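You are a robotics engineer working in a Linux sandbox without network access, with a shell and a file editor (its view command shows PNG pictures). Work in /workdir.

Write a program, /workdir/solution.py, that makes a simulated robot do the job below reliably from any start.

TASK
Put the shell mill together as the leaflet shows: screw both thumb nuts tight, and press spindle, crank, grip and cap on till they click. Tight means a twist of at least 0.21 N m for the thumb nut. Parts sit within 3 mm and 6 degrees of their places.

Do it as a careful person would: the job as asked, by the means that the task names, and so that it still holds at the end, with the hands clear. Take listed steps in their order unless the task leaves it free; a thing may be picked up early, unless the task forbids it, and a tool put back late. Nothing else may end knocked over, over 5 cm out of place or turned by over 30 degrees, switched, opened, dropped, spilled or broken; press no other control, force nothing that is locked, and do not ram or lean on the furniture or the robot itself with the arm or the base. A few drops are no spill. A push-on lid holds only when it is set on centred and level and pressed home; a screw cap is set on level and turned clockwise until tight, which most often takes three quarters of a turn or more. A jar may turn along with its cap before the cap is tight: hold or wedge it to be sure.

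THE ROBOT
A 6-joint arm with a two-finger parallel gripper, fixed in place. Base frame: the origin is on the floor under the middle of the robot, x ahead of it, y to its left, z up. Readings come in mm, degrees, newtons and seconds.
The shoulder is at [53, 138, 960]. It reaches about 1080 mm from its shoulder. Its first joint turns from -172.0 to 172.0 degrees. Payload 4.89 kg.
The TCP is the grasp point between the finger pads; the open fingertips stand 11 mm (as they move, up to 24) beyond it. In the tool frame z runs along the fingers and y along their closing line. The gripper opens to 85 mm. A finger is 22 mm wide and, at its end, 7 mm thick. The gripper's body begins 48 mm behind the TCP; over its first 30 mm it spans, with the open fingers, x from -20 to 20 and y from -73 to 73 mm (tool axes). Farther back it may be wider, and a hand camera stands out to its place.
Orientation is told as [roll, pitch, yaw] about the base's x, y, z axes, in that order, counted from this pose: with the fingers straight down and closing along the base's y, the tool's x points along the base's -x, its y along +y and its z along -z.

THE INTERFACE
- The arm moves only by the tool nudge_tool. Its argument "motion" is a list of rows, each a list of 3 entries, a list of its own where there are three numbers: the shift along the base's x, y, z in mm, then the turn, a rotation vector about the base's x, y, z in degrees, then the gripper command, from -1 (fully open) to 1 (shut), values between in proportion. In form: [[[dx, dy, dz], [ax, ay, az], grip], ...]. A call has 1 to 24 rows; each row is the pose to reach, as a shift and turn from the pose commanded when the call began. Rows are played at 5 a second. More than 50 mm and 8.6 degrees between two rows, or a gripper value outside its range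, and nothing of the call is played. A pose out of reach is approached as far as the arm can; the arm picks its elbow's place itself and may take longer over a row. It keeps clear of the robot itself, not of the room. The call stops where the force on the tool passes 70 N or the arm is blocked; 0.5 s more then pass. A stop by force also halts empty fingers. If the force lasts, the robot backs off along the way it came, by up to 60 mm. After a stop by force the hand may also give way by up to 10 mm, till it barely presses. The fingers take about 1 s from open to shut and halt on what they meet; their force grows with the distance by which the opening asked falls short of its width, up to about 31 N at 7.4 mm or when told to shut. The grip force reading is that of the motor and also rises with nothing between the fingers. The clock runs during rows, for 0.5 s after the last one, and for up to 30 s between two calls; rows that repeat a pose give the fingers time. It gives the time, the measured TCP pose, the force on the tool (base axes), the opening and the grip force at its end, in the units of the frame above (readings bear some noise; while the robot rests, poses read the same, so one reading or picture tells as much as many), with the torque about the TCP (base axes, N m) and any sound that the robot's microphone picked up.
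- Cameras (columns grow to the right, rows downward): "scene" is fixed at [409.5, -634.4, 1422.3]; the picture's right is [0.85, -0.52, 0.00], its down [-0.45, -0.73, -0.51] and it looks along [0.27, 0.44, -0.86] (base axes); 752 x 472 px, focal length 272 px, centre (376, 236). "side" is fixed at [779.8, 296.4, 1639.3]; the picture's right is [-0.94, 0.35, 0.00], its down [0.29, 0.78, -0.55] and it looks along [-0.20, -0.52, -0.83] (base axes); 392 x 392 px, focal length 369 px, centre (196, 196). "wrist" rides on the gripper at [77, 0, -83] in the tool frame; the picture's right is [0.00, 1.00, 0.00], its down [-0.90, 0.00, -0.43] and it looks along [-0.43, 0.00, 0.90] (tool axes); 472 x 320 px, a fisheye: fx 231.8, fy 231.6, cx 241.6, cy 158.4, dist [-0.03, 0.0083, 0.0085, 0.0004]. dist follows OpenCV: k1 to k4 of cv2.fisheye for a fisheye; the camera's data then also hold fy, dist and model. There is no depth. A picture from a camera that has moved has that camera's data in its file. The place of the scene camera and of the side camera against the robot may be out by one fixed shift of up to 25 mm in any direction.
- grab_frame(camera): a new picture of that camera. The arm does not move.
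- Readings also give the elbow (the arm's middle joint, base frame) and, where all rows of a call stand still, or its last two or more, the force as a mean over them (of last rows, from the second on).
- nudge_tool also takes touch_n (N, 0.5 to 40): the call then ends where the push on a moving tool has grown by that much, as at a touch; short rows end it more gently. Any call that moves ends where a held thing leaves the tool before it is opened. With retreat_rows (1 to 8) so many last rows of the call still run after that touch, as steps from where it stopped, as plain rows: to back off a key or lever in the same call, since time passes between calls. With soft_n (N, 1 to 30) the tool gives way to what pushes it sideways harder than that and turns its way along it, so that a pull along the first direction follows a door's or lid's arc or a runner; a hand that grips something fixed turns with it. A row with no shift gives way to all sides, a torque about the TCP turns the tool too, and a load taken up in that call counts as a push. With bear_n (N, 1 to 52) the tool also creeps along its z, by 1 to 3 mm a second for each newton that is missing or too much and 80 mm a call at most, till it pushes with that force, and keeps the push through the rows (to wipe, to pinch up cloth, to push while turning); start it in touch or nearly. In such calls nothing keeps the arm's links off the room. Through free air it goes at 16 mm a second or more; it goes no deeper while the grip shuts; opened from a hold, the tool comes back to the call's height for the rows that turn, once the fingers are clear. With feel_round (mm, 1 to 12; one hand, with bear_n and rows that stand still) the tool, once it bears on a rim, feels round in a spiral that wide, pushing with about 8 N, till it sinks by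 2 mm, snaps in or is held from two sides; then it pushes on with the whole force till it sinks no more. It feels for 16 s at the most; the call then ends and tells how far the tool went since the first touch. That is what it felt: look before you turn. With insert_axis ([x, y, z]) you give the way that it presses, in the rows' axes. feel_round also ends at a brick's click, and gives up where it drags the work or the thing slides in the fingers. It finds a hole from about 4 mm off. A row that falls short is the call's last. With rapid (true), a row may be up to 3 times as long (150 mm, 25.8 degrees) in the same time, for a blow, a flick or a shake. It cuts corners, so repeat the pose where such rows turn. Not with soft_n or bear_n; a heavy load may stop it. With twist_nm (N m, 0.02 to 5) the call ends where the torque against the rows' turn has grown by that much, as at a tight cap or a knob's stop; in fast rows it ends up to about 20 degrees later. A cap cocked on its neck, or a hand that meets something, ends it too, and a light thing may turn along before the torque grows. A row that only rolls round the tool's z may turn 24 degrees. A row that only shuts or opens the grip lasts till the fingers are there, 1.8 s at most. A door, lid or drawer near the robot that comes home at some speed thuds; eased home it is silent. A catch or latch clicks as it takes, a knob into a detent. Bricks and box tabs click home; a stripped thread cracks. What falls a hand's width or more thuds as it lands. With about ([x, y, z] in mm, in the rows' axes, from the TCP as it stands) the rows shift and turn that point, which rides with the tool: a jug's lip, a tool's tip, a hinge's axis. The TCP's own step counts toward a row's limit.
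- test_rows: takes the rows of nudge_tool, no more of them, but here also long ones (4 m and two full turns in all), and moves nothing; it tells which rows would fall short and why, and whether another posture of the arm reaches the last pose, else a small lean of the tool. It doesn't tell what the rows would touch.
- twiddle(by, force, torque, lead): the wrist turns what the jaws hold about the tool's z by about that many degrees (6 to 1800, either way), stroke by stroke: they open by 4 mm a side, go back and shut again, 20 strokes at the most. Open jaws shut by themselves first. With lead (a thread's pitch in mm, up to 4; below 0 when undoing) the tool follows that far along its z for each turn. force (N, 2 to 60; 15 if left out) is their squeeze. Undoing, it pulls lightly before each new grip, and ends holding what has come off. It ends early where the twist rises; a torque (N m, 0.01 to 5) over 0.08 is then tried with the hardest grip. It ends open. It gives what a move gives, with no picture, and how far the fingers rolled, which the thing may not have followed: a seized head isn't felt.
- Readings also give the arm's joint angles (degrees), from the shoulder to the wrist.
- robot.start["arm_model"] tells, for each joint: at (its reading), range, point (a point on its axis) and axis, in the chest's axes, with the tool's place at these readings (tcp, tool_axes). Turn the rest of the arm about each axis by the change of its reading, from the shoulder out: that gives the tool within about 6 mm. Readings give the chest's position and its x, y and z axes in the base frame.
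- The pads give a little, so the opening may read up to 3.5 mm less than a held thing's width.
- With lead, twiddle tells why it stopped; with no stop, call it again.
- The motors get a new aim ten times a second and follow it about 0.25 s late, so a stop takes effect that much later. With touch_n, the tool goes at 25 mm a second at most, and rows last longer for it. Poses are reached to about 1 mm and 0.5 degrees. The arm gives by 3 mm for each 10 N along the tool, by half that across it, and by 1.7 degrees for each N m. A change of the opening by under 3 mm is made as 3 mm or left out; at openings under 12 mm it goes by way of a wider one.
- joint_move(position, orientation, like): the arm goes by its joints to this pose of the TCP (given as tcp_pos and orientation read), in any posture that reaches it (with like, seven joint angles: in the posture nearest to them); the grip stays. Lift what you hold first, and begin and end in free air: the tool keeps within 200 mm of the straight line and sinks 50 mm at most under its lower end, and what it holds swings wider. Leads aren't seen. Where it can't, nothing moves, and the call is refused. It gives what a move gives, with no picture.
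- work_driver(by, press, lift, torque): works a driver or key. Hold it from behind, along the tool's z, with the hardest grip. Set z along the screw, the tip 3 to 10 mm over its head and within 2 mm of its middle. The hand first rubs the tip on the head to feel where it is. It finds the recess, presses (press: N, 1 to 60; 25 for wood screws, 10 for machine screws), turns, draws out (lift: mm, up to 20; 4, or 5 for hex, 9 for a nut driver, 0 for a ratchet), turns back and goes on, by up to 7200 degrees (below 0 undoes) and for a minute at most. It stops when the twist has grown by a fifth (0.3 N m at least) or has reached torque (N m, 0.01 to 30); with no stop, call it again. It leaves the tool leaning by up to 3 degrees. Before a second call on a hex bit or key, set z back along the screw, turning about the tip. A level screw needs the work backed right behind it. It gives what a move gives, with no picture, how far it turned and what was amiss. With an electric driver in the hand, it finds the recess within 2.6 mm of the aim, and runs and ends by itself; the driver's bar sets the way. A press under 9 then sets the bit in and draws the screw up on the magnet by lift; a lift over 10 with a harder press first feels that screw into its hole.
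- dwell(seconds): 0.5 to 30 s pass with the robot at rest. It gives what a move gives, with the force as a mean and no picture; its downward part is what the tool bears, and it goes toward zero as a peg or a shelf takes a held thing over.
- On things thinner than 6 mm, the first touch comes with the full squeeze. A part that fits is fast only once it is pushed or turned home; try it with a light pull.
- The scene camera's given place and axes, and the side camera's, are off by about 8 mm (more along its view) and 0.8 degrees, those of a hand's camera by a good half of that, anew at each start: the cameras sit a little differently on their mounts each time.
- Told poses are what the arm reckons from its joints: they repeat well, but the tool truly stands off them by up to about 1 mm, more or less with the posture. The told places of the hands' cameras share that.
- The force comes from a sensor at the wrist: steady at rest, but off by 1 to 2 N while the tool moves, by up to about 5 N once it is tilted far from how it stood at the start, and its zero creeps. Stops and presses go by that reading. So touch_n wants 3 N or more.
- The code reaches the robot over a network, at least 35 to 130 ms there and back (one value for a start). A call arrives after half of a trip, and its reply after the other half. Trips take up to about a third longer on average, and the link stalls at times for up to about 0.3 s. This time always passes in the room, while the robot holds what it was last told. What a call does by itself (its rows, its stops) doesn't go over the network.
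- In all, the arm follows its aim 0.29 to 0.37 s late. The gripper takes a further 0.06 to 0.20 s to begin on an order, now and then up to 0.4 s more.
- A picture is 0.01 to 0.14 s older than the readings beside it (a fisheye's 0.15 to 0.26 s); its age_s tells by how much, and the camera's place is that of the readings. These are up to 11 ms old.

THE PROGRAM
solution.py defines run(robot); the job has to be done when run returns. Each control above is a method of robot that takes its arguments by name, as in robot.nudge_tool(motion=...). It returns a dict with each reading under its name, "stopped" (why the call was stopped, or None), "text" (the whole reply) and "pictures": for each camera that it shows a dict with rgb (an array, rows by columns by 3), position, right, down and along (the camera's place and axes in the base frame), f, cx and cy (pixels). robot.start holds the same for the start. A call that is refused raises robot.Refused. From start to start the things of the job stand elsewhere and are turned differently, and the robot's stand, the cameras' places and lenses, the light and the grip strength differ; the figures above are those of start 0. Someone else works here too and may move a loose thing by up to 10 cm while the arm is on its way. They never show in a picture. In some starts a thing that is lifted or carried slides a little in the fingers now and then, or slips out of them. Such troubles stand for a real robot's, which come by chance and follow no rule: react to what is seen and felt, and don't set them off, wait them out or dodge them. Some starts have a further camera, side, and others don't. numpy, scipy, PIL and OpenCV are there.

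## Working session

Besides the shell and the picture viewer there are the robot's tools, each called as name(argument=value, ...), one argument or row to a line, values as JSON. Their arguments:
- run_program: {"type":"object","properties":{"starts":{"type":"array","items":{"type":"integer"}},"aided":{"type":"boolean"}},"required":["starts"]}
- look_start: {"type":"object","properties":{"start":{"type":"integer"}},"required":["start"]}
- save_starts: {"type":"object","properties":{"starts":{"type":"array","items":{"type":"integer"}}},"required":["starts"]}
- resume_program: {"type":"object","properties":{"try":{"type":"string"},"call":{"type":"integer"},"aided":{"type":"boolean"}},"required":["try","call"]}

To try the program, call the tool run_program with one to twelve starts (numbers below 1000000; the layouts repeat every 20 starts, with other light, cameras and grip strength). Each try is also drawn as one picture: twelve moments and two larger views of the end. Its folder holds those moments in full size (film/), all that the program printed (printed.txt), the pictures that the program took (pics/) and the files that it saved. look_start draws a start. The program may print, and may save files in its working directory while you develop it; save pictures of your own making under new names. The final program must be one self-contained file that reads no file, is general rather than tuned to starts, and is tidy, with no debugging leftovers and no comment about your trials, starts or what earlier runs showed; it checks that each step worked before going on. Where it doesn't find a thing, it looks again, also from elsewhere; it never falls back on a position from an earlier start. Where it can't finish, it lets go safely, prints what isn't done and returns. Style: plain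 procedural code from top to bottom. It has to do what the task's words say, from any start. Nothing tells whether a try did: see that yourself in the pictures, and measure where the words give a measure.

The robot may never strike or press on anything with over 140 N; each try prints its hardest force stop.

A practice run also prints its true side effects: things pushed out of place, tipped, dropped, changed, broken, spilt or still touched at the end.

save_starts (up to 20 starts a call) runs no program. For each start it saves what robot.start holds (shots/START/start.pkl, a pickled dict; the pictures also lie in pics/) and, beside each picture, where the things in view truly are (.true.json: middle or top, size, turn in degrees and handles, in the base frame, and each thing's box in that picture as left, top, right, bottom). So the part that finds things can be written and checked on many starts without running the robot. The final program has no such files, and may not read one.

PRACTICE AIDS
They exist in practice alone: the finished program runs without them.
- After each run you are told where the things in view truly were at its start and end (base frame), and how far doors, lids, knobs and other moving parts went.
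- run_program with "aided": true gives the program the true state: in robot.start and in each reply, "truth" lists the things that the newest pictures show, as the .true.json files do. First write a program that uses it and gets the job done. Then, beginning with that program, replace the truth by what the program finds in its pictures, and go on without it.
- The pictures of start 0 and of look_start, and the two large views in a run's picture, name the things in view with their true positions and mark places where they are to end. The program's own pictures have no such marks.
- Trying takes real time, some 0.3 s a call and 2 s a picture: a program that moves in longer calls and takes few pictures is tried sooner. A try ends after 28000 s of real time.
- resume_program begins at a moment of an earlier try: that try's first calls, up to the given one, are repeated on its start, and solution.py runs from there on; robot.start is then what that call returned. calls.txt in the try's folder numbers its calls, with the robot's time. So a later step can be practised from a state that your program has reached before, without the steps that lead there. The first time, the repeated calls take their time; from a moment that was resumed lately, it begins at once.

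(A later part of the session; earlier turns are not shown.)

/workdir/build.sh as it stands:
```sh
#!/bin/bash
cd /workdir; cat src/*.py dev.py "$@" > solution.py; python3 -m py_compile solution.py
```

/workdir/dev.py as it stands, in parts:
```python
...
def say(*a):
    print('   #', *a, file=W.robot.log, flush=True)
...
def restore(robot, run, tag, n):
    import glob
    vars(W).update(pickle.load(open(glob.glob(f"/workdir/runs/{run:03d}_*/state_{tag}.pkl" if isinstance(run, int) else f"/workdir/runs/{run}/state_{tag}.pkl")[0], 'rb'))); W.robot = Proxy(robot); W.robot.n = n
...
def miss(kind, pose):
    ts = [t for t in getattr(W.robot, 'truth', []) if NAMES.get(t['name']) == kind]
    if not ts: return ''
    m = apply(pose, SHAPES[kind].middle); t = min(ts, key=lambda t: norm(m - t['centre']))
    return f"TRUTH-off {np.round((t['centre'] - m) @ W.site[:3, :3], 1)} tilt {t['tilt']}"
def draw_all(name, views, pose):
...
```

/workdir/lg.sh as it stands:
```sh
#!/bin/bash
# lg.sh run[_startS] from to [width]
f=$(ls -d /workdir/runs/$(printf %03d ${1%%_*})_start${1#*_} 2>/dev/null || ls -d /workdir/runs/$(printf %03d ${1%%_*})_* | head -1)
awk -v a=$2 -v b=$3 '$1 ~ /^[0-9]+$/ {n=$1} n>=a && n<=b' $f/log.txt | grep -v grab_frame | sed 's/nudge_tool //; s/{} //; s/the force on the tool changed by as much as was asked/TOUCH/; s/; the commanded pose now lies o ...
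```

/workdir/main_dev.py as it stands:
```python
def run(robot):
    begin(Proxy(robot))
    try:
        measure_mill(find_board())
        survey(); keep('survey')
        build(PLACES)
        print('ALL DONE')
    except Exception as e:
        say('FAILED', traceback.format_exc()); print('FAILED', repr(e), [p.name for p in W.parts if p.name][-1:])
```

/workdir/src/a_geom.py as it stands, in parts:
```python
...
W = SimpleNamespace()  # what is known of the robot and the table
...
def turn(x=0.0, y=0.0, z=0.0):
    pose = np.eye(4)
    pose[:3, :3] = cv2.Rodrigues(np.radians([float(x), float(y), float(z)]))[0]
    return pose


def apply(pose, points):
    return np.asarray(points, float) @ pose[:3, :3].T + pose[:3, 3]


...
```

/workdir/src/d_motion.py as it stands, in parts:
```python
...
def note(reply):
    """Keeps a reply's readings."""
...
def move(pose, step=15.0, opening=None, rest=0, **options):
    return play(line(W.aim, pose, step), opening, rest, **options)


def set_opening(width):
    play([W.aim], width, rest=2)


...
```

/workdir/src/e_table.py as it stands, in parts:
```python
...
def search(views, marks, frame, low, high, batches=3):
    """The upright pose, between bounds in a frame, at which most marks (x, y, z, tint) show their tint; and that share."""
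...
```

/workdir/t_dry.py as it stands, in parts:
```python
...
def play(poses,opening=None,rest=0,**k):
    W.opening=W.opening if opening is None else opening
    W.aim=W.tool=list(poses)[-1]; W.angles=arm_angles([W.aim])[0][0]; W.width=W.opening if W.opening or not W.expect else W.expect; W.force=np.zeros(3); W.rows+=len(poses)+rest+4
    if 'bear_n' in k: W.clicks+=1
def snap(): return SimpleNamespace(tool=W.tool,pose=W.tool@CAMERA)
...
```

resume_program(
  try="021_start12",
  call=243,
  aided=true,
)

```text
start 12: the program ran to its end; ended at 945 s after 65 calls; force stops 0; side effects: sm nut1 is still touched; picture: runs/023_start12/film.png
truly, at the start (base frame, mm): mill drawer middle [646.0, -21.0, 775.0], turned -37.0 degrees; coil spring middle [749.0, -168.0, 756.0], turned 151.0 degrees; cone burr middle [819.0, -113.0, 754.0], turned 76.0 degrees; ring burr middle [681.0, -139.0, 761.0], turned 4.0 degrees; red hopper middle [453.0, -502.0, 773.0], turned -153.0 degrees; bridge bar middle [329.0, -651.0, 755.0], turned 176.0 degrees; blue spacer middle [390.0, -581.0, 762.0], turned -127.0 degrees; mill spindle middle [643.0, -290.0, 821.0], turned -135.0 degrees; thumb nut middle [251.0, -374.0, 757.0], turned 150.0 degrees; thumb nut middle [248.0, -540.0, 757.0], turned -102.0 degrees; crank arm middle [307.0, -379.0, 765.0], turned -135.0 degrees; crank grip middle [333.0, -530.0, 764.0], turned -67.0 degrees; spindle cap middle [802.0, -246.0, 749.0], turned 163.0 degrees; straining cloth middle [261.0, -828.0, 760.0], its own corners [[277.0, -764.0, 741.0], [195.0, -824.0, 741.0], [221.0, -900.0, 741.0], [370.0, -802.0, 741.0]], 29% lying open; mill box middle [516.0, -361.0, 839.0], turned -135.0 degrees; white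 board middle [481.0, -325.0, 759.0], turned -135.0 degrees
truly, at the end (base frame, mm): mill drawer middle [500.0, -343.0, 785.0], turned -135.0 degrees; coil spring middle [517.0, -361.0, 833.0], turned -177.0 degrees; cone burr middle [516.0, -360.0, 853.0], turned 112.0 degrees; ring burr middle [516.0, -360.0, 851.0], turned 19.0 degrees; red hopper middle [516.0, -359.0, 877.0], turned 144.0 degrees; bridge bar middle [516.0, -361.0, 905.0], turned -136.0 degrees; blue spacer middle [390.0, -581.0, 762.0], turned -127.0 degrees; mill spindle middle [516.0, -361.0, 886.0], turned -135.0 degrees; thumb nut middle [553.0, -324.0, 917.0], turned -28.0 degrees; thumb nut middle [479.0, -397.0, 918.0], turned -154.0 degrees; crank arm middle [307.0, -379.0, 765.0], turned -135.0 degrees; crank grip middle [333.0, -530.0, 764.0], turned -67.0 degrees; spindle cap middle [802.0, -246.0, 749.0], turned 163.0 degrees; mill box middle [516.0, -361.0, 839.0], turned -135.0 degrees; white board middle [481.0, -325.0, 759.0], turned -135.0 degrees; shell mill leaflet middle [770.0, -523.0, 873.0], turned -127.0 degrees
```

```bash
cd /workdir && ./lg.sh 23 0 400 250 | sed 's/p \[[^]]*\] //; s/thumb nut/nut/g; s/stopped in row/ROW/; s/: the torque grew.*//; s/\.0,/,/g; s/\.0\]/]/g; s/\.0)/)/g' | cut -c1-220
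```

```text
 # begin [('red hoppe', [-1, -2, 126], 1, 145), ('bridge ba', [0, 0, 154], 1, -135), ('nut', [-52, -0, 166], 0, -28), ('nut', [52, -1, 167], 0, -82), ('mill box', [1, -0, 88], 0, -135)]
245 3 t 823.6 F [-0.4 -0.4 0.4] T [-0.08, 0, -0.01] w 41.2 0.0 
246 2 t 824.8 F [-0.6 -0.1 0.1] T [-0.06, 0.04, -0.02] w 41.2 0.1 
247 3 t 826.4 F [-0.6 -0.8 0.6] T [-0.11, -0.03, -0.01] w 26.7 34.1 
 # gripped [('red hoppe', [-1, -2, 126], 1, 145), ('bridge ba', [0, 0, 154], 1, -135), ('nut', [-52, -0, 166], 0, -28), ('nut', [52, -1, 167], 0, -82), ('mill box', [1, -0, 88], 0, -135)]
249 2 t 827.6 F [-0.6 -0.7 0.2] T [-0.12, -0.01, 0.16] w 26.7 34.5 
250 2 t 828.6 F [-0.6 -0.3 0.7] T [-0.07, 0.04, 0.15] w 26.7 33.5 
251 2 t 829.7 F [-0.6 -0.4 0.4] T [-0.1, 0.04, 0.16] w 26.7 34.0 
252 2 t 830.8 F [-0.1 -0.6 0.2] T [-0.06, -0.04, 0.13] w 26.7 34.0 
253 2 t 831.8 F [-0.3 -0.6 0.6] T [-0.07, 0, 0.14] w 26.7 33.9 
254 2 t 832.9 F [-0.4 -0.4 0.2] T [-0.06, 0, 0.14] w 26.7 34.4 
255 2 t 833.9 F [-0.1 -0.4 -0. ] T [-0.02, 0.02, 0.15] w 27.3 34.2 
256 2 t 835.0 F [-1.1 -0.2 0.1] T [-0.09, 0.09, 0.18] w 27.3 33.8 
257 2 t 836.0 F [-0.4 -0.4 0.2] T [-0.05, -0.05, 0.16] w 27.3 34.0 
258 2 t 837.1 F [-0.6 -0.2 0.6] T [-0.07, 0.06, 0.2] w 27.3 33.8 
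 # slow 10 [('red hoppe', [-1, -2, 126], 1, 144), ('bridge ba', [1, -0, 154], 1, -135), ('nut', [-52, -0, 166], 0, -28), ('nut', [52, -1, 167], 0, -92), ('mill box', [1, -0, 88], 0, -135)]
260 3 t 838.7 F [-0.4 -0.4 0.2] T [-0.09, 0, 0.01] w 41.2 0.0 
261 3 t 839.9 F [-0.6 -0.4 0.2] T [-0.09, 0.02, -0.01] w 41.2 0.1 
262 3 t 841.8 F [-1.3 -0.7 0.5] T [-0.12, -0.03, -0.02] w 27.6 34.0 
263 23 t 847.0 F [-0.5 -0.5 0.1] T [-0.06, -0.04, 0.18] w 26.7 33.7 
 # medium 12 [('red hoppe', [-1, -2, 126], 1, 144), ('bridge ba', [1, -0, 154], 1, -135), ('nut', [-52, -0, 166], 0, -28), ('nut', [52, -1, 167], 0, -94), ('mill box', [1, -0, 88], 0, -135)]
265 3 t 848.4 F [-0.4 -0.5 0.2] T [-0.1, -0.02, 0.09] w 26.7 34.0 
266 10 t 851.0 F [-0.3 -0.3 0.4] T [-0.07, -0.01, 0.08] w 26.7 33.8 
267 3 t 852.7 F [-0.4 -0.6 0.4] T [-0.1, -0.02, 0] w 41.2 0.0 
268 3 t 854.0 F [-0.2 -0.4 -0. ] T [-0.05, -0.03, 0] w 41.2 0.1 
269 3 t 855.8 F [-0.4 -0.5 0.6] T [-0.06, -0.04, 0] w 27.9 34.0 
270 23 {'twist_nm': 0.15} t 856.9 F [-0.5 -0.2 -0. ] T [-0.04, 0, -0.02] w 27.9 33.7 ROW 3
 # limit 0.15 [('red hoppe', [-1, -2, 126], 1, 144), ('bridge ba', [1, -0, 154], 1, -135), ('nut', [-52, -0, 166], 0, -28), ('nut', [52, -1, 167], 0, -94), ('mill box', [1, -0, 88], 0, -135)]
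272 3 t 858.9 F [-0.5 -0.9 0.2] T [-0.12, -0.05, 0] w 40.9 0.0 
273 2 t 859.9 F [-0.4 -0.1 0.4] T [-0.05, 0.01, 0.01] w 40.9 0.0 
274 3 t 861.6 F [-0.2 -0.4 0.4] T [-0.02, -0.04, 0] w 27.9 33.7 
275 23 {'twist_nm': 0.23} t 868.4 F [-0.6 -0.4 0.1] T [-0.05, -0.01, 0.08] w 27.3 33.9 
 # limit 0.23 [('red hoppe', [-1, -2, 126], 1, 144), ('bridge ba', [1, -0, 154], 1, -136), ('nut', [-52, -0, 166], 0, -28), ('nut', [52, -1, 167], 0, -96), ('mill box', [1, -0, 88], 0, -135)]
277 3 t 870.2 F [-0.8 -0.6 0.6] T [-0.14, 0.03, 0.01] w 41.2 0.2 
278 3 t 871.4 F [-0.5 -0.6 -0. ] T [-0.1, 0.02, 0] w 41.2 0.0 
279 3 t 873.3 F [-0.6 -0.4 0.9] T [-0.05, 0.01, 0.01] w 27.9 34.1 
280 23 {'twist_nm': 0.3} t 881.3 F [-0.7 -0.8 0.2] T [-0.06, -0.11, 0.11] w 27.6 34.1 
 # limit 0.3 [('red hoppe', [-1, -2, 126], 1, 144), ('bridge ba', [1, -0, 154], 1, -136), ('nut', [-52, -0, 166], 0, -28), ('nut', [52, -1, 167], 0, -100), ('mill box', [1, -0, 88], 0, -135)]
282 3 t 883.1 F [-0.5 -0.8 0.3] T [-0.12, -0.03, 0] w 40.9 0.0 
283 3 t 884.4 F [-0.6 -0.8 0.5] T [-0.13, -0.03, 0] w 40.9 0.0 
284 3 t 886.0 F [-0.6 -0.7 0.5] T [-0.09, -0.04, 0.01] w 27.9 34.2 
285 23 {'twist_nm': 0.4} t 894.9 F [-0.4 -0.6 0.4] T [-0.07, -0.05, 0.21] w 27.9 33.7 
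 # limit 0.4 [('red hoppe', [-1, -2, 126], 1, 144), ('bridge ba', [1, -0, 154], 1, -136), ('nut', [-52, -0, 166], 0, -28), ('nut', [52, -1, 167], 0, -111), ('mill box', [1, -0, 88], 0, -135)]
287 3 t 896.7 F [-0.5 -0.5 0.4] T [-0.09, 0, 0.01] w 40.9 0.0 
288 3 t 898.0 F [-0.6 -0.7 0.6] T [-0.12, -0.01, 0.01] w 40.9 0.0 
289 3 t 899.6 F [-0.8 -0.7 0.3] T [-0.12, -0.01, 0.02] w 27.3 33.5 
290 3 t 901.0 F [-0.6 -0.7 0.5] T [-0.13, -0.02, 0.01] w 41.2 0.3 
291 twiddle 0 {'by': 360, 'force': 25, 'torque': 0.26, 'lead': 1.25} t 913.9 F [-0.4 -0.1 0.4] T [-0.03, 0.03, 0.01] w 41.2 0.0 fingers rolled: 1.0 | strokes: 2 | stopped: the twist at the wrist rose to the torque asked 
 # twiddle .26 [('red hoppe', [-1, -2, 126], 1, 144), ('bridge ba', [1, -0, 154], 1, -136), ('nut', [-52, -0, 166], 0, -28), ('nut', [52, -1, 167], 0, -115), ('mill box', [1, -0, 88], 0, -135)]
293 twiddle 0 {'by': 360, 'force': 25, 'torque': 0.4, 'lead': 1.25} t 930.0 F [ 0.1 -0.9 0.1] T [-0.09, -0.1, 0] w 41.2 0.0 fingers rolled: 30.0 | strokes: 2 | stopped: the twist at the wrist rose to the torque asked for
 # twiddle .4 [('red hoppe', [-1, -2, 126], 0, 144), ('bridge ba', [1, -0, 154], 0, -136), ('nut', [-52, -0, 166], 0, -28), ('nut', [52, -1, 167], 0, -159), ('mill box', [1, -0, 88], 0, -135)]
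295 3 t 931.3 F [-0.1 -0.8 0.4] T [-0.09, -0.07, 0] w 41.2 0.1 
296 3 t 932.6 F [-0.1 -1. 0.1] T [-0.1, -0.07, -0.01] w 41.2 0.2 
297 3 t 934.2 F [-0.4 -0.7 0.3] T [-0.07, -0.06, -0.01] w 27.9 33.6 
298 2 t 935.3 F [-0.1 -0.6 0.3] T [-0.1, -0.02, -0.14] w 27.9 34.1 
299 2 t 936.4 F [-0.1 -1.1 0.3] T [-0.1, -0.12, -0.13] w 27.9 33.5 
300 2 t 937.4 F [-0.8 -0.8 0.4] T [-0.09, -0.06, -0.15] w 27.9 34.2 
301 2 t 938.6 F [-0.3 -0.6 0.1] T [-0.14, 0.02, -0.12] w 27.9 33.9 
302 2 t 939.7 F [-0.2 -0.5 0.2] T [-0.04, -0.07, -0.14] w 27.9 34.1 
303 2 t 940.7 F [-0.2 -0.6 0.5] T [-0.08, -0.07, -0.11] w 27.9 34.3 
304 2 t 941.8 F [ 0.4 -0.8 0.4] T [0.01, -0.16, -0.14] w 27.9 33.5 
305 2 t 942.9 F [-0.1 -0.6 0.6] T [-0.04, -0.09, -0.13] w 27.9 33.7 
306 2 t 943.9 F [ 0.1 -0.6 0.3] T [-0.08, -0.05, -0.1] w 27.6 34.2 
307 2 t 945.0 F [-0.5 -0.6 0.2] T [-0.09, -0.04, -0.1] w 27.6 33.9 
 # undo slow 10 [('red hoppe', [-1, -2, 126], 0, 144), ('bridge ba', [1, -0, 154], 0, -136), ('nut', [-52, -0, 166], 0, -28), ('nut', [52, -1, 167], 0, -154), ('mill box', [1, -0, 88], 0, -135)]
```

```bash
cd /workdir && cat > exp_nut.py <<'EOF'
def tr(tag):
    snap(); say(tag, [(t['name'][:3], np.round(apply(inv(W.site), t['centre']), 0).tolist(), t['tilt'], t['yaw']) for t in W.robot.truth if t['name'] in ('thumb nut', 'mill box', 'bridge bar')])
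def run(robot):
    restore(robot, '021_start12', 'left_nut', 243)
    note(robot.start); W.aim = W.tool; W.opening = W.width; W.held = None
    tr('begin'); home = W.aim
    def regrip():
        set_opening(41); move(home, rest=1); set_opening(0); return W.aim
    for tq in (0.3, 0.35, 0.4, 0.4, 0.5, 0.6, 0.8):
        set_opening(41); move(home, rest=1)
        note(W.robot.twiddle(by=360, force=25, torque=tq, lead=1.25)); W.aim = W.tool; W.opening = W.width; tr(f'twiddle {tq}')
        s = regrip(); T = []
        for a in np.arange(1, 7, 1.0): play([s @ turn(z=a)] * 2); T.append(W.reply['torque'][2])
        tr(f'slow 6 {T}')
EOF
./build.sh exp_nut.py
```

```text
(no output)
```

resume_program(
  try="021_start12",
  call=243,
  aided=true,
)

```text
start 12: the program ran to its end; ended at 1080 s after 99 calls; force stops 0; side effects: sm nut1 is still touched; picture: runs/024_start12/film.png
truly, at the start (base frame, mm): mill drawer middle [646.0, -21.0, 775.0], turned -37.0 degrees; coil spring middle [749.0, -168.0, 756.0], turned 151.0 degrees; cone burr middle [819.0, -113.0, 754.0], turned 76.0 degrees; ring burr middle [681.0, -139.0, 761.0], turned 4.0 degrees; red hopper middle [453.0, -502.0, 773.0], turned -153.0 degrees; bridge bar middle [329.0, -651.0, 755.0], turned 176.0 degrees; blue spacer middle [390.0, -581.0, 762.0], turned -127.0 degrees; mill spindle middle [643.0, -290.0, 821.0], turned -135.0 degrees; thumb nut middle [251.0, -374.0, 757.0], turned 150.0 degrees; thumb nut middle [248.0, -540.0, 757.0], turned -102.0 degrees; crank arm middle [307.0, -379.0, 765.0], turned -135.0 degrees; crank grip middle [333.0, -530.0, 764.0], turned -67.0 degrees; spindle cap middle [802.0, -246.0, 749.0], turned 163.0 degrees;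 straining cloth middle [261.0, -828.0, 760.0], its own corners [[277.0, -764.0, 741.0], [195.0, -824.0, 741.0], [221.0, -900.0, 741.0], [370.0, -802.0, 741.0]], 29% lying open; mill box middle [516.0, -361.0, 839.0], turned -135.0 degrees; white board middle [481.0, -325.0, 759.0], turned -135.0 degrees
truly, at the end (base frame, mm): mill drawer middle [500.0, -343.0, 785.0], turned -135.0 degrees; cone burr middle [516.0, -360.0, 853.0], turned 112.0 degrees; ring burr middle [516.0, -360.0, 851.0], turned 19.0 degrees; red hopper middle [516.0, -359.0, 877.0], turned 144.0 degrees; bridge bar middle [516.0, -361.0, 905.0], turned -136.0 degrees; blue spacer middle [390.0, -581.0, 762.0], turned -127.0 degrees; mill spindle middle [516.0, -361.0, 886.0], turned -135.0 degrees; thumb nut middle [553.0, -324.0, 917.0], turned -28.0 degrees; thumb nut middle [479.0, -397.0, 917.0], turned 145.0 degrees; crank arm middle [307.0, -379.0, 765.0], turned -135.0 degrees; crank grip middle [333.0, -530.0, 764.0], turned -68.0 degrees; spindle cap middle [802.0, -246.0, 749.0], turned 163.0 degrees; mill box middle [516.0, -361.0, 839.0], turned -135.0 degrees; white board middle [481.0, -325.0, 759.0], turned -135.0 degrees; shell mill leaflet middle [770.0, -523.0, 873.0], turned -127.0 degrees
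```

```bash
cd /workdir && grep "twiddle\|   #\|heard" runs/024_*/log.txt | sed 's/  */ /g; s/\.0,/,/g; s/\.0\]/]/g; s/\.0)/)/g; s/{.*}//' | cut -c1-250
```

```text
 # begin [('bri', [0, 0, 154], 1, -135), ('thu', [-52, -0, 166], 0, -28), ('thu', [52, -1, 167], 0, -82), ('mil', [1, -0, 88], 0, -135)]
247 twiddle 0  t 837.8 p [ 52.1 0.8 188.8] F [-0.3 -0.6 -0.1] T [-0.06, -0.01, -0.03] w 41.2 0.1 fingers rolled: 1.0 | strokes: 2 | stopped: the twist at the wrist rose to the torque asked for
 # twiddle 0.3 [('bri', [0, 0, 154], 1, -135), ('thu', [-52, -0, 166], 0, -28), ('thu', [52, -1, 167], 0, -96), ('mil', [1, -0, 88], 0, -135)]
 # slow 6 [0.15, 0.13, 0.13, 0.13, 0.12, 0.15] [('bri', [0, 0, 154], 1, -135), ('thu', [-52, -0, 166], 0, -28), ('thu', [52, -1, 167], 0, -99), ('mil', [1, -0, 88], 0, -135)]
261 twiddle 0  t 868.4 p [ 52. 0.3 188.7] F [-0.5 -0.5 0.7] T [-0.09, 0, 0.01] w 42.5 0.1 fingers rolled: 46.0 | strokes: 2 | stopped: the twist at the wrist rose to the torque asked for
 # twiddle 0.35 [('bri', [1, -0, 154], 1, -135), ('thu', [-52, -0, 166], 0, -28), ('thu', [52, -1, 167], 0, -135), ('mil', [1, -0, 88], 0, -135)]
 # slow 6 [0.21, 0.14, 0.22, 0.15, 0.17, 0.17] [('bri', [1, -0, 154], 1, -135), ('thu', [-52, -0, 166], 0, -28), ('thu', [52, -1, 167], 0, -140), ('mil', [1, -0, 88], 0, -135)]
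275 twiddle 0  t 896.2 p [ 52. 0.4 188.6] F [-0.4 -0.8 0.3] T [-0.13, -0.04, 0] w 41.2 0.0 fingers rolled: 16.0 | strokes: 2 | stopped: the twist at the wrist rose to the torque asked for
 # twiddle 0.4 [('bri', [1, -0, 154], 0, -136), ('thu', [-52, -0, 166], 0, -28), ('thu', [52, -1, 167], 0, -170), ('mil', [1, -0, 88], 0, -135)]
 # slow 6 [0.2, 0.28, 0.26, 0.23, 0.28, 0.27] [('bri', [1, -0, 154], 0, -136), ('thu', [-52, -0, 166], 0, -28), ('thu', [52, -1, 166], 0, -175), ('mil', [1, -0, 88], 0, -135)]
289 twiddle 0  t 922.8 p [ 51.9 0.7 188.6] F [-0.3 -0.6 0.6] T [-0.08, -0.02, 0.01] w 41.2 0.0 fingers rolled: 1.0 | strokes: 2 | stopped: the twist at the wrist rose to the torque asked for
 # twiddle 0.4 [('bri', [1, -0, 154], 0, -136), ('thu', [-52, -0, 166], 0, -28), ('thu', [52, -1, 166], 0, 178), ('mil', [1, -0, 88], 0, -135)]
 # slow 6 [0.15, 0.14, 0.13, 0.12, 0.04, 0.04] [('bri', [1, -0, 154], 0, -136), ('thu', [-52, -0, 166], 0, -28), ('thu', [52, -1, 166], 0, 178), ('mil', [1, -0, 88], 0, -135)]
303 twiddle 0  t 980.3 p [ 51.9 -0. 187.7] F [-0.4 -0.5 0.2] T [-0.08, -0.01, -0.01] w 41.5 0.1 fingers rolled: 360.0 | strokes: 6
 # twiddle 0.5 [('bri', [1, -0, 154], 0, -136), ('thu', [-52, -0, 166], 0, -28), ('thu', [52, -1, 166], 0, 150), ('mil', [1, -0, 88], 0, -135)]
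 # slow 6 [0.12, 0.1, 0.03, 0.04, 0.1, 0.13] [('bri', [1, -0, 154], 0, -136), ('thu', [-52, -0, 166], 0, -28), ('thu', [52, -1, 166], 0, 150), ('mil', [1, -0, 88], 0, -135)]
317 twiddle 0  t 1026.8 p [ 52. 0. 188.3] F [-0.3 -0.7 -0. ] T [-0.08, -0.03, 0] w 41.5 0.0 fingers rolled: 360.0 | strokes: 4
 # twiddle 0.6 [('bri', [1, -0, 154], 0, -136), ('thu', [-52, -0, 166], 0, -28), ('thu', [52, -1, 166], 0, 139), ('mil', [1, -0, 88], 0, -135)]
 # slow 6 [0.21, 0.22, 0.26, 0.23, 0.22, 0.26] [('bri', [1, -0, 154], 0, -136), ('thu', [-52, -0, 166], 0, -28), ('thu', [52, -1, 166], 0, 137), ('mil', [1, -0, 88], 0, -135)]
331 twiddle 0  t 1068.4 p [ 52.1 0.7 189.2] F [-0.3 -1.1 0.2] T [-0.12, -0.09, -0.02] w 41.9 0.0 fingers rolled: 180.0 | strokes: 4 | stopped: it turns too hard, or the strokes slip, at about 0.56 N m
 # twiddle 0.8 [('bri', [1, -0, 154], 0, -136), ('thu', [-52, -0, 166], 0, -28), ('thu', [52, -1, 166], 0, 145), ('mil', [1, -0, 88], 0, -135)]
 # slow 6 [0.19, 0.16, 0.15, 0.17, 0.13, 0.12] [('bri', [1, -0, 154], 0, -136), ('thu', [-52, -0, 166], 0, -28), ('thu', [52, -1, 166], 0, 145), ('mil', [1, -0, 88], 0, -135)]
```

```bash
cd /workdir
cat > rep.sh <<'EOF'
#!/bin/bash
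# rep.sh RUN : the unusual lines of each start's log
for d in /workdir/runs/$(printf %03d $1)_*; do echo "== ${d##*_} $(cat $d/printed.txt | tail -2 | tr '\n' ' ')"; python3 - $d/log.txt <<'PY'
import sys,re
n=0; probes=0
for l in open(sys.argv[1]):
    w=l.split()
    if not w: continue
    if w[0].isdigit():
        n=w[0]
        m=re.search(r'heard: (.*?)( \||$)',l.strip())
        if m and m[1]!='snap': print('  ',n,'HEARD',m[1])
        m=re.search(r'stopped.*',l)
        if m and 'changed by as much' not in l and 'rose to the torque' not in l: print('  ',n,m[0][:130])
        continue
    t=re.sub(r' +',' ',l.strip()[2:])
    if w[0]!='#': continue
    show=w[1] in('TROUBLE','NOT','set','push','LOOSE','redo')
    if w[1]=='probe': probes+=1
    if w[1]=='on':
        if probes: t+=f' probes {probes}'; show=True
        probes=0
    if w[1]=='slid': show=float(w[2])>3.5 or float(w[3])>5 or float(w[5])<.45
    if w[1]=='check': show=float(w[-3-w[::-1].index('TRUTH-off')-1])<.45 if 0 else (lambda v: v[0]<.45 or v[1]>2.6 or v[2]>4)([float(x) for x in re.findall(r'-?\d+\.?\d*',t)[:3]])
    if w[1]=='examine' and 'TRUTH' in t:
        v=[float(x) for x in re.search(r'TRUTH-off \[(.*?)\]',t)[1].split()]; show=sum(x*x for x in v)>2.6**2
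    if w[1]=='mill': show=float(w[-1])<.5
    if show: print('  ',n,t[:150])
PY
done
EOF
chmod +x rep.sh; ./rep.sh 22; grep -h "twiddle" runs/022_start{13,17,18,2}/log.txt | grep -o "rolled: [0-9.]*" | tr '\n' ' '
```

```text
== start1 FAILED Trouble('the left nut is not tight') ['spring'] 
   41 set down cap [-159. -67. 0.] ax [0. 0.] tilt 0.0 yaw 0.0 hand tilt 0
   136 check cone 0.55 2.1 4.6 TRUTH-off [-1. -0.3 0.4] tilt 0
== start13 FAILED Trouble('the left nut is not tight') ['ring'] 
   44 slid 7.2 1.2 0.64 0.67
   126 examine ring [-311.3 61.9 20.6] ax [ 0.2 80.9] tilt 80.9 yaw 102.1 [0.75 0.12] gap -2.1 TRUTH-off [ 60.1 -77.5 -11.9] tilt 0
   128 examine ring [-297.8 43.8 20.6] ax [-0.2 53.5] tilt 53.5 yaw 84.7 [0.12 0.35 0.67] gap 2.2 TRUTH-off [ 46.8 -57.2 -16.8] tilt 0
   130 examine ring [-308.1 56.1 3.9] ax [ 0.1 53.5] tilt 53.5 yaw 89.5 [0.1 0.37 0.67 0.2 ] gap -14.5 TRUTH-off [ 57. -69.6 -0.1] tilt 0
   130 TROUBLE Lost('the ring is not where it was seen')
   157 mill [-0.1 0.4 0. ] ax [-0. -0.] tilt 0.0 yaw 0.3 0.49
   179 slid 3.1 8.5 0.86 0.51
== start17 FAILED Trouble('the left nut is not tight') ['spring'] 
   41 set down ring [-159. -115. 0.] ax [-0. -0.] tilt 0.0 yaw 0.0 hand tilt 0
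   139 check cone 0.61 2.3 4.2 TRUTH-off [-0.4 0.3 -0.2] tilt 0
== start18 FAILED Trouble('the left nut is not tight') ['spring'] 
   111 slid 5.1 5.2 0.71 0.58
   140 mill [ 1.5 -1.2 0. ] ax [-0. -0.] tilt 0.0 yaw -1.2 0.49
== start2 FAILED Trouble('the left nut is not tight') ['ring'] 
   41 set down ring [-175. -83. 0.] ax [ 0. -0.] tilt 0.0 yaw 30.0 hand tilt 0
   150 stopped in row 8: the held thing left the tool; the commanded pose is now the measured one
   150 TROUBLE Trouble('the ring did not come up')
== start7 FAILED Trouble('the right nut is not tight') ['spring'] 
   54 check drawer 0.64 3.0 1.0 TRUTH-off [-0.1 -1.1 -0.4] tilt 0
   134 mill [1.7 0.9 0. ] ax [-0. 0.] tilt 0.0 yaw -0.0 0.49
   173 stopped in row 1: the held thing left the tool; the commanded pose is now the measured one
   175 TROUBLE Trouble('the bar could not be gripped')
   179 examine bar [350.8 44.7 -10.9] ax [ 2.6 -0.1] tilt 2.6 yaw -90.0 [0.45 0.33] gap -10.6 TRUTH-off [19.3 32.9 0.5] tilt 0
   181 examine bar [348.6 49.3 -8.1] ax [39.1 0.4] tilt 39.1 yaw 90.1 [0.3 0.36 0.36] gap -5.5 TRUTH-off [18.6 28.2 -1.2] tilt 0
rolled: 960.0 rolled: 900.0 rolled: 439.0 rolled: 23.0 rolled: 23.0 rolled: 950.0 rolled: 900.0 rolled: 495.0 rolled: 23.0 rolled: 8.0 rolled: 960.0 rolled: 900.0 rolled: 311.0 rolled: 24.0 rolled: 14.0 rolled: 970.0 rolled: 900.0 rolled: 303.0 rolled: 8.0 rolled: 29.0 
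```

```bash
cd /workdir && wc -l src/*.py dev.py main_dev.py && cat src/i_build.py
```

```text
   80 src/a_geom.py
  122 src/b_models.py
  173 src/c_fit.py
  235 src/d_motion.py
   67 src/e_table.py
   53 src/e_tparts.py
  182 src/e_uparts.py
  138 src/f_grasp.py
  129 src/g_look.py
  147 src/h_handle.py
  242 src/i_build.py
   55 dev.py
    9 main_dev.py
 1632 total
# ---------------------------------------------------------------- putting the parts on

def height_over(seat):
    """How far the held part is above its seat."""
    return (inv(W.mill @ seat) @ W.tool @ W.in_hand)[2, 3]


def hover(pose):
    """Carries the held part to a pose in the mill's frame, and looks how the part sits and where the mill stands."""
    view = look(tool_for(W.mill @ pose))
    follow_held(view)
    if follow_mill([view]) < 0.3:
        raise Lost('the mill is not where it was')


def sink(seat, height, step, at_rest):
    """Lowers the held part to a height over its seat, giving way to side forces; tells whether it got there."""
    while True:
        before = height_over(seat)
        way = height - (inv(W.mill @ seat) @ W.aim @ W.in_hand)[2, 3]
        stopped = move(shift(z=way) @ W.aim, step, touch_n=5, rest=2)
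        push = (W.force - at_rest) * [1, 1, 0]
        say('sink', bool(stopped), round(height_over(seat), 1), (W.force - at_rest) @ W.mill[:3, :3])
        if norm(push) > 1.5:
            move(shift(*0.15 * push + 0.3 * unit(push)) @ W.aim, rest=1)
        if not stopped or before - height_over(seat) < 1:
            return not stopped
        step = min(step, 1.5)


def probe(seat, at_rest):
    """Feels for the way on, a little to each side of where the held part has stuck; tells whether it found one."""
    stuck, start = height_over(seat), W.aim
    if W.held.kind == 'bar' and stuck < ENTRIES['bar'][0] - 10:
        tries = [about(W.mill[:3, 3], turn(z=angle)) for angle in (1.2, -1.2, 2.4, -2.4)]
    else:
        rings = [(1.5, 60), (3.0, 45)] if stuck > ENTRIES[W.held.kind][0] - 10 else [(1.0, 90)]
        tries = [shift(*apply(turn(z=heading(W.mill[:3, 1]) + angle), (radius, 0, 0)))
                 for radius, spacing in rings for angle in range(0, 360, spacing)]
    for aside in tries:
        say('probe', aside[:3, 3])
        play([shift(z=stuck + 2.5 - height_over(seat)) @ W.aim, shift(z=2.5) @ aside @ start], rest=1)
        move(shift(z=-4) @ aside @ start, 1.5, touch_n=5, rest=1)
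        if height_over(seat) < stuck - 2:
            return True
    return False


def thread_on(seat):
    """Leads the held part down to its seat."""
    kind = W.held.kind
    entry, stop, highest = ENTRIES[kind]
    hover(shift(z=entry + 14) @ seat)
    move(tool_for(W.mill @ shift(z=entry + 3) @ seat), 3, rest=3, touch_n=6)
    at_rest, probes = W.force, 0
    stages = [(max(entry - 9, stop), 1.5)] + [(stop + 9, 4)] * (entry > stop + 20) + [(stop, 1.5)]
    for height, step in stages:
        while height_over(seat) > height + 0.8 and not sink(seat, height, step, at_rest):
            if height_over(seat) < highest:
                return
            probes += 1
            if probes > 3 or not probe(seat, at_rest):
                move(shift(z=entry + 14 - height_over(seat)) @ W.aim, 4, touch_n=12)
                raise Trouble(f'the {kind} does not go on')


def slide_in_drawer(seat):
    """Leads the held drawer most of the way in and rests it there."""
    hover(shift(0, -112, 14) @ seat)
    for y, z, step in ((-112, 3.5, 3), (-22, 3, 4)):
        if move(tool_for(W.mill @ shift(0, y, z) @ seat), step, rest=1, touch_n=6):
            move(tool_for(W.mill @ shift(0, -112, 3.5) @ seat), 4, touch_n=12)
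            raise Trouble('the drawer does not go in')
    move(tool_for(W.mill @ shift(0, -22, -1) @ seat), 1.5, touch_n=3)


def shut_drawer():
    """Pushes the drawer home by its knob."""
    home = W.mill @ shift(0, -98.5, 28 + fingertip(0)) @ hand(90)
    along = W.mill[:3, 1]
    travel(shift(*-36 * along) @ home, 0)
    for _ in range(3):
        if (home - W.tool)[:3, 3] @ along > 9:
            move(shift(*-6 * along) @ home, 3, touch_n=6)
        move(shift(*3 * along) @ home, 1.2, touch_n=4)
        short = (home - W.tool)[:3, 3] @ along
        say('drawer short', round(short, 1))
        if short < 1.5:
            break
    move(shift(*-20 * along) @ W.aim, 6)
    if short > 2.5:
        raise Trouble('the drawer is not home')


def bear_down(forces, clicks):
    """Presses down, harder each time, till there has been a click, and then once more; tells whether there was one."""
    for force in forces:
        clicked = W.clicks > clicks
        play([W.aim] * 4, bear_n=force, insert_axis=[0, 0, -1])
        if clicked:
            break
    return W.clicks > clicks


def press(name, clicks):
    """Presses a part on with the fingertips; they stand to both sides of the spindle where that sticks out."""
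    top, opening = (12, 14) if name == 'crank' else (SHAPES[name].size[2], 0)
    on_top = PLACES[name] @ shift(z=top + fingertip(opening)) @ hand(90)
    for _ in range(2):
        follow_mill([look(shift(z=22) @ W.mill @ on_top, opening)])
        goal = W.mill @ on_top
        move(shift(z=6) @ goal, 4, touch_n=5) or move(shift(z=-3) @ goal, 1.5, touch_n=5)
        if (W.tool - goal)[2, 3] < 6:
            bear_down((22, 28, 34, 40), clicks)
        say('pressed', name, (W.tool - goal)[2, 3], W.clicks - clicks)
        move(shift(z=35) @ W.aim, 6, rest=1)
        if W.clicks > clicks:
            return
    raise Trouble(f'the {name} did not click')


def twist_held():
    """Turns the gripped nut on in small steps; gives the greatest twist that it stood against."""
    slack, twists, start = W.reply['torque'][2], [], W.aim
    for angle in np.arange(0.4, 12, 0.4):
        play([start @ turn(z=angle)] * 2)
        twists.append(W.reply['torque'][2] - slack)
        say('twist', round(angle, 1), rotvec(inv(start) @ W.tool), round(twists[-1], 2))
        if twists[-1] > TIGHT + 0.04:
            break
    play([start])
    return max(twists)


def tighten(name, height):
    """Screws down the nut that rests this high over its seat, and tries that it holds the twist."""
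    for _ in range(3):
        grasp = hold((0, 0, 9.4), 0 if name == 'left nut' else 180, 0, BANDS['nut'][0], 7)
        goal = W.mill @ PLACES[name] @ shift(z=height) @ grasp.pose
        follow_mill([look(shift(z=30) @ goal, grasp.width + 12)])
        move(W.mill @ PLACES[name] @ shift(z=height) @ grasp.pose, 4, rest=1, touch_n=6)
        for _ in range(5):
            reply = note(W.robot.twiddle(by=1800, force=25, torque=TIGHT + 0.05, lead=1.25))
            W.aim, W.opening = W.tool, W.width
            if reply['stopped']:
                break
        height = (inv(W.mill @ PLACES[name]) @ W.tool @ inv(grasp.pose))[2, 3]
        set_opening(0)
        gripped, twist = abs(W.width - grasp.width) < 4, twist_held()
        say('tight', name, round(height, 1), W.width, twist)
        let_go(grasp.width + 12)
        if gripped and twist > TIGHT and height < 4:
            return
        height = max(height, 0)
    raise Trouble(f'the {name} is not tight')


def put_on(name):
    """Fetches a part and sets it on the mill; gives how high over its seat it rests."""
    if name == 'drawer':
        for part in list(W.parts):
            if not part.name and part.kind != name and in_drawer_lane(apply(part.pose, SKINS[part.kind])).any():
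                examine(part)
                move_aside(part)
    seat = fetch(name)
    part, clicks = W.held, W.clicks
    if name == 'drawer':
        slide_in_drawer(seat)
    else:
        thread_on(seat)
    if name == 'spindle' and not bear_down([22] + [30] * 8, clicks):
        move(shift(z=40) @ W.aim, 4, rest=1)
        raise Trouble('the spindle did not click')
    height = height_over(seat)
    say('on', name, round(height, 1))
    let_go(W.grasp.width + (6 if name == 'drawer' else 10), 45 if name == 'drawer' else 30)
    part.name, part.seat = name, seat
    place_mill(W.mill)
    return height


def in_place(name):
    """Looks whether a part sits in its place."""
    part = next(part for part in W.parts if part.name == name)
    shape, views = SHAPES[part.kind], []
    for pitch in (60, 75):
        views.append(look(viewpoint(apply(part.pose, shape.middle), 200, pitch, views, part)))
        follow_mill(views)
        pose, share = fit(shape, part.pose, views, (2, 2, 2, 3, 3, 3), screens=built(but=name))
        off, askew = norm(apply(pose - part.pose, shape.middle)), tilt(pose)
        say('check', name, round(share, 2), round(off, 1), round(askew, 1), miss(part.kind, part.pose), draw_all('check_' + part.kind, views, pose))
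        if share > 0.3 and off < 3 and askew < 6:
            return True
    return False


def recover(trouble):
    """Frees the hand after a step that went wrong, and looks round again if something is lost."""
    say('TROUBLE', repr(trouble))
    if W.held:
        set_opening(0)
        if W.width > 1.5:
            set_down()
        else:
            W.held, trouble = None, Lost('it fell')
    if isinstance(trouble, Lost):
        survey()


def do_step(name):
    for tries_left in range(7, -1, -1):
        clicks = W.clicks
        try:
            height = put_on(name)
            break
        except Trouble as trouble:
            if not tries_left:
                raise
            recover(trouble)
    if name == 'drawer':
        shut_drawer()
    elif kind_of(name) == 'nut':
        tighten(name, height)
    elif name in ('crank', 'grip', 'cap'):
        press(name, clicks)
    if not in_place(name):
        say('NOT IN PLACE', name)
    say('DONE', name, keep(name.replace(' ', '_')))


def begin(robot):
    W.robot, W.arm, W.chest = robot, robot.start['arm_model'], shift(*robot.start['chest position'])
    W.bias, W.mount, W.opening, W.clicks, W.surveys = np.zeros(3), np.eye(4), 85.0, 0, 0
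    W.parts, W.misses, W.held = [], [], None
    note(robot.start)
    W.aim = W.tool


def build(steps):
    for name in steps:
        do_step(name)
    travel(W.site @ shift(0, -120, 330) @ hand(90), 85)
```

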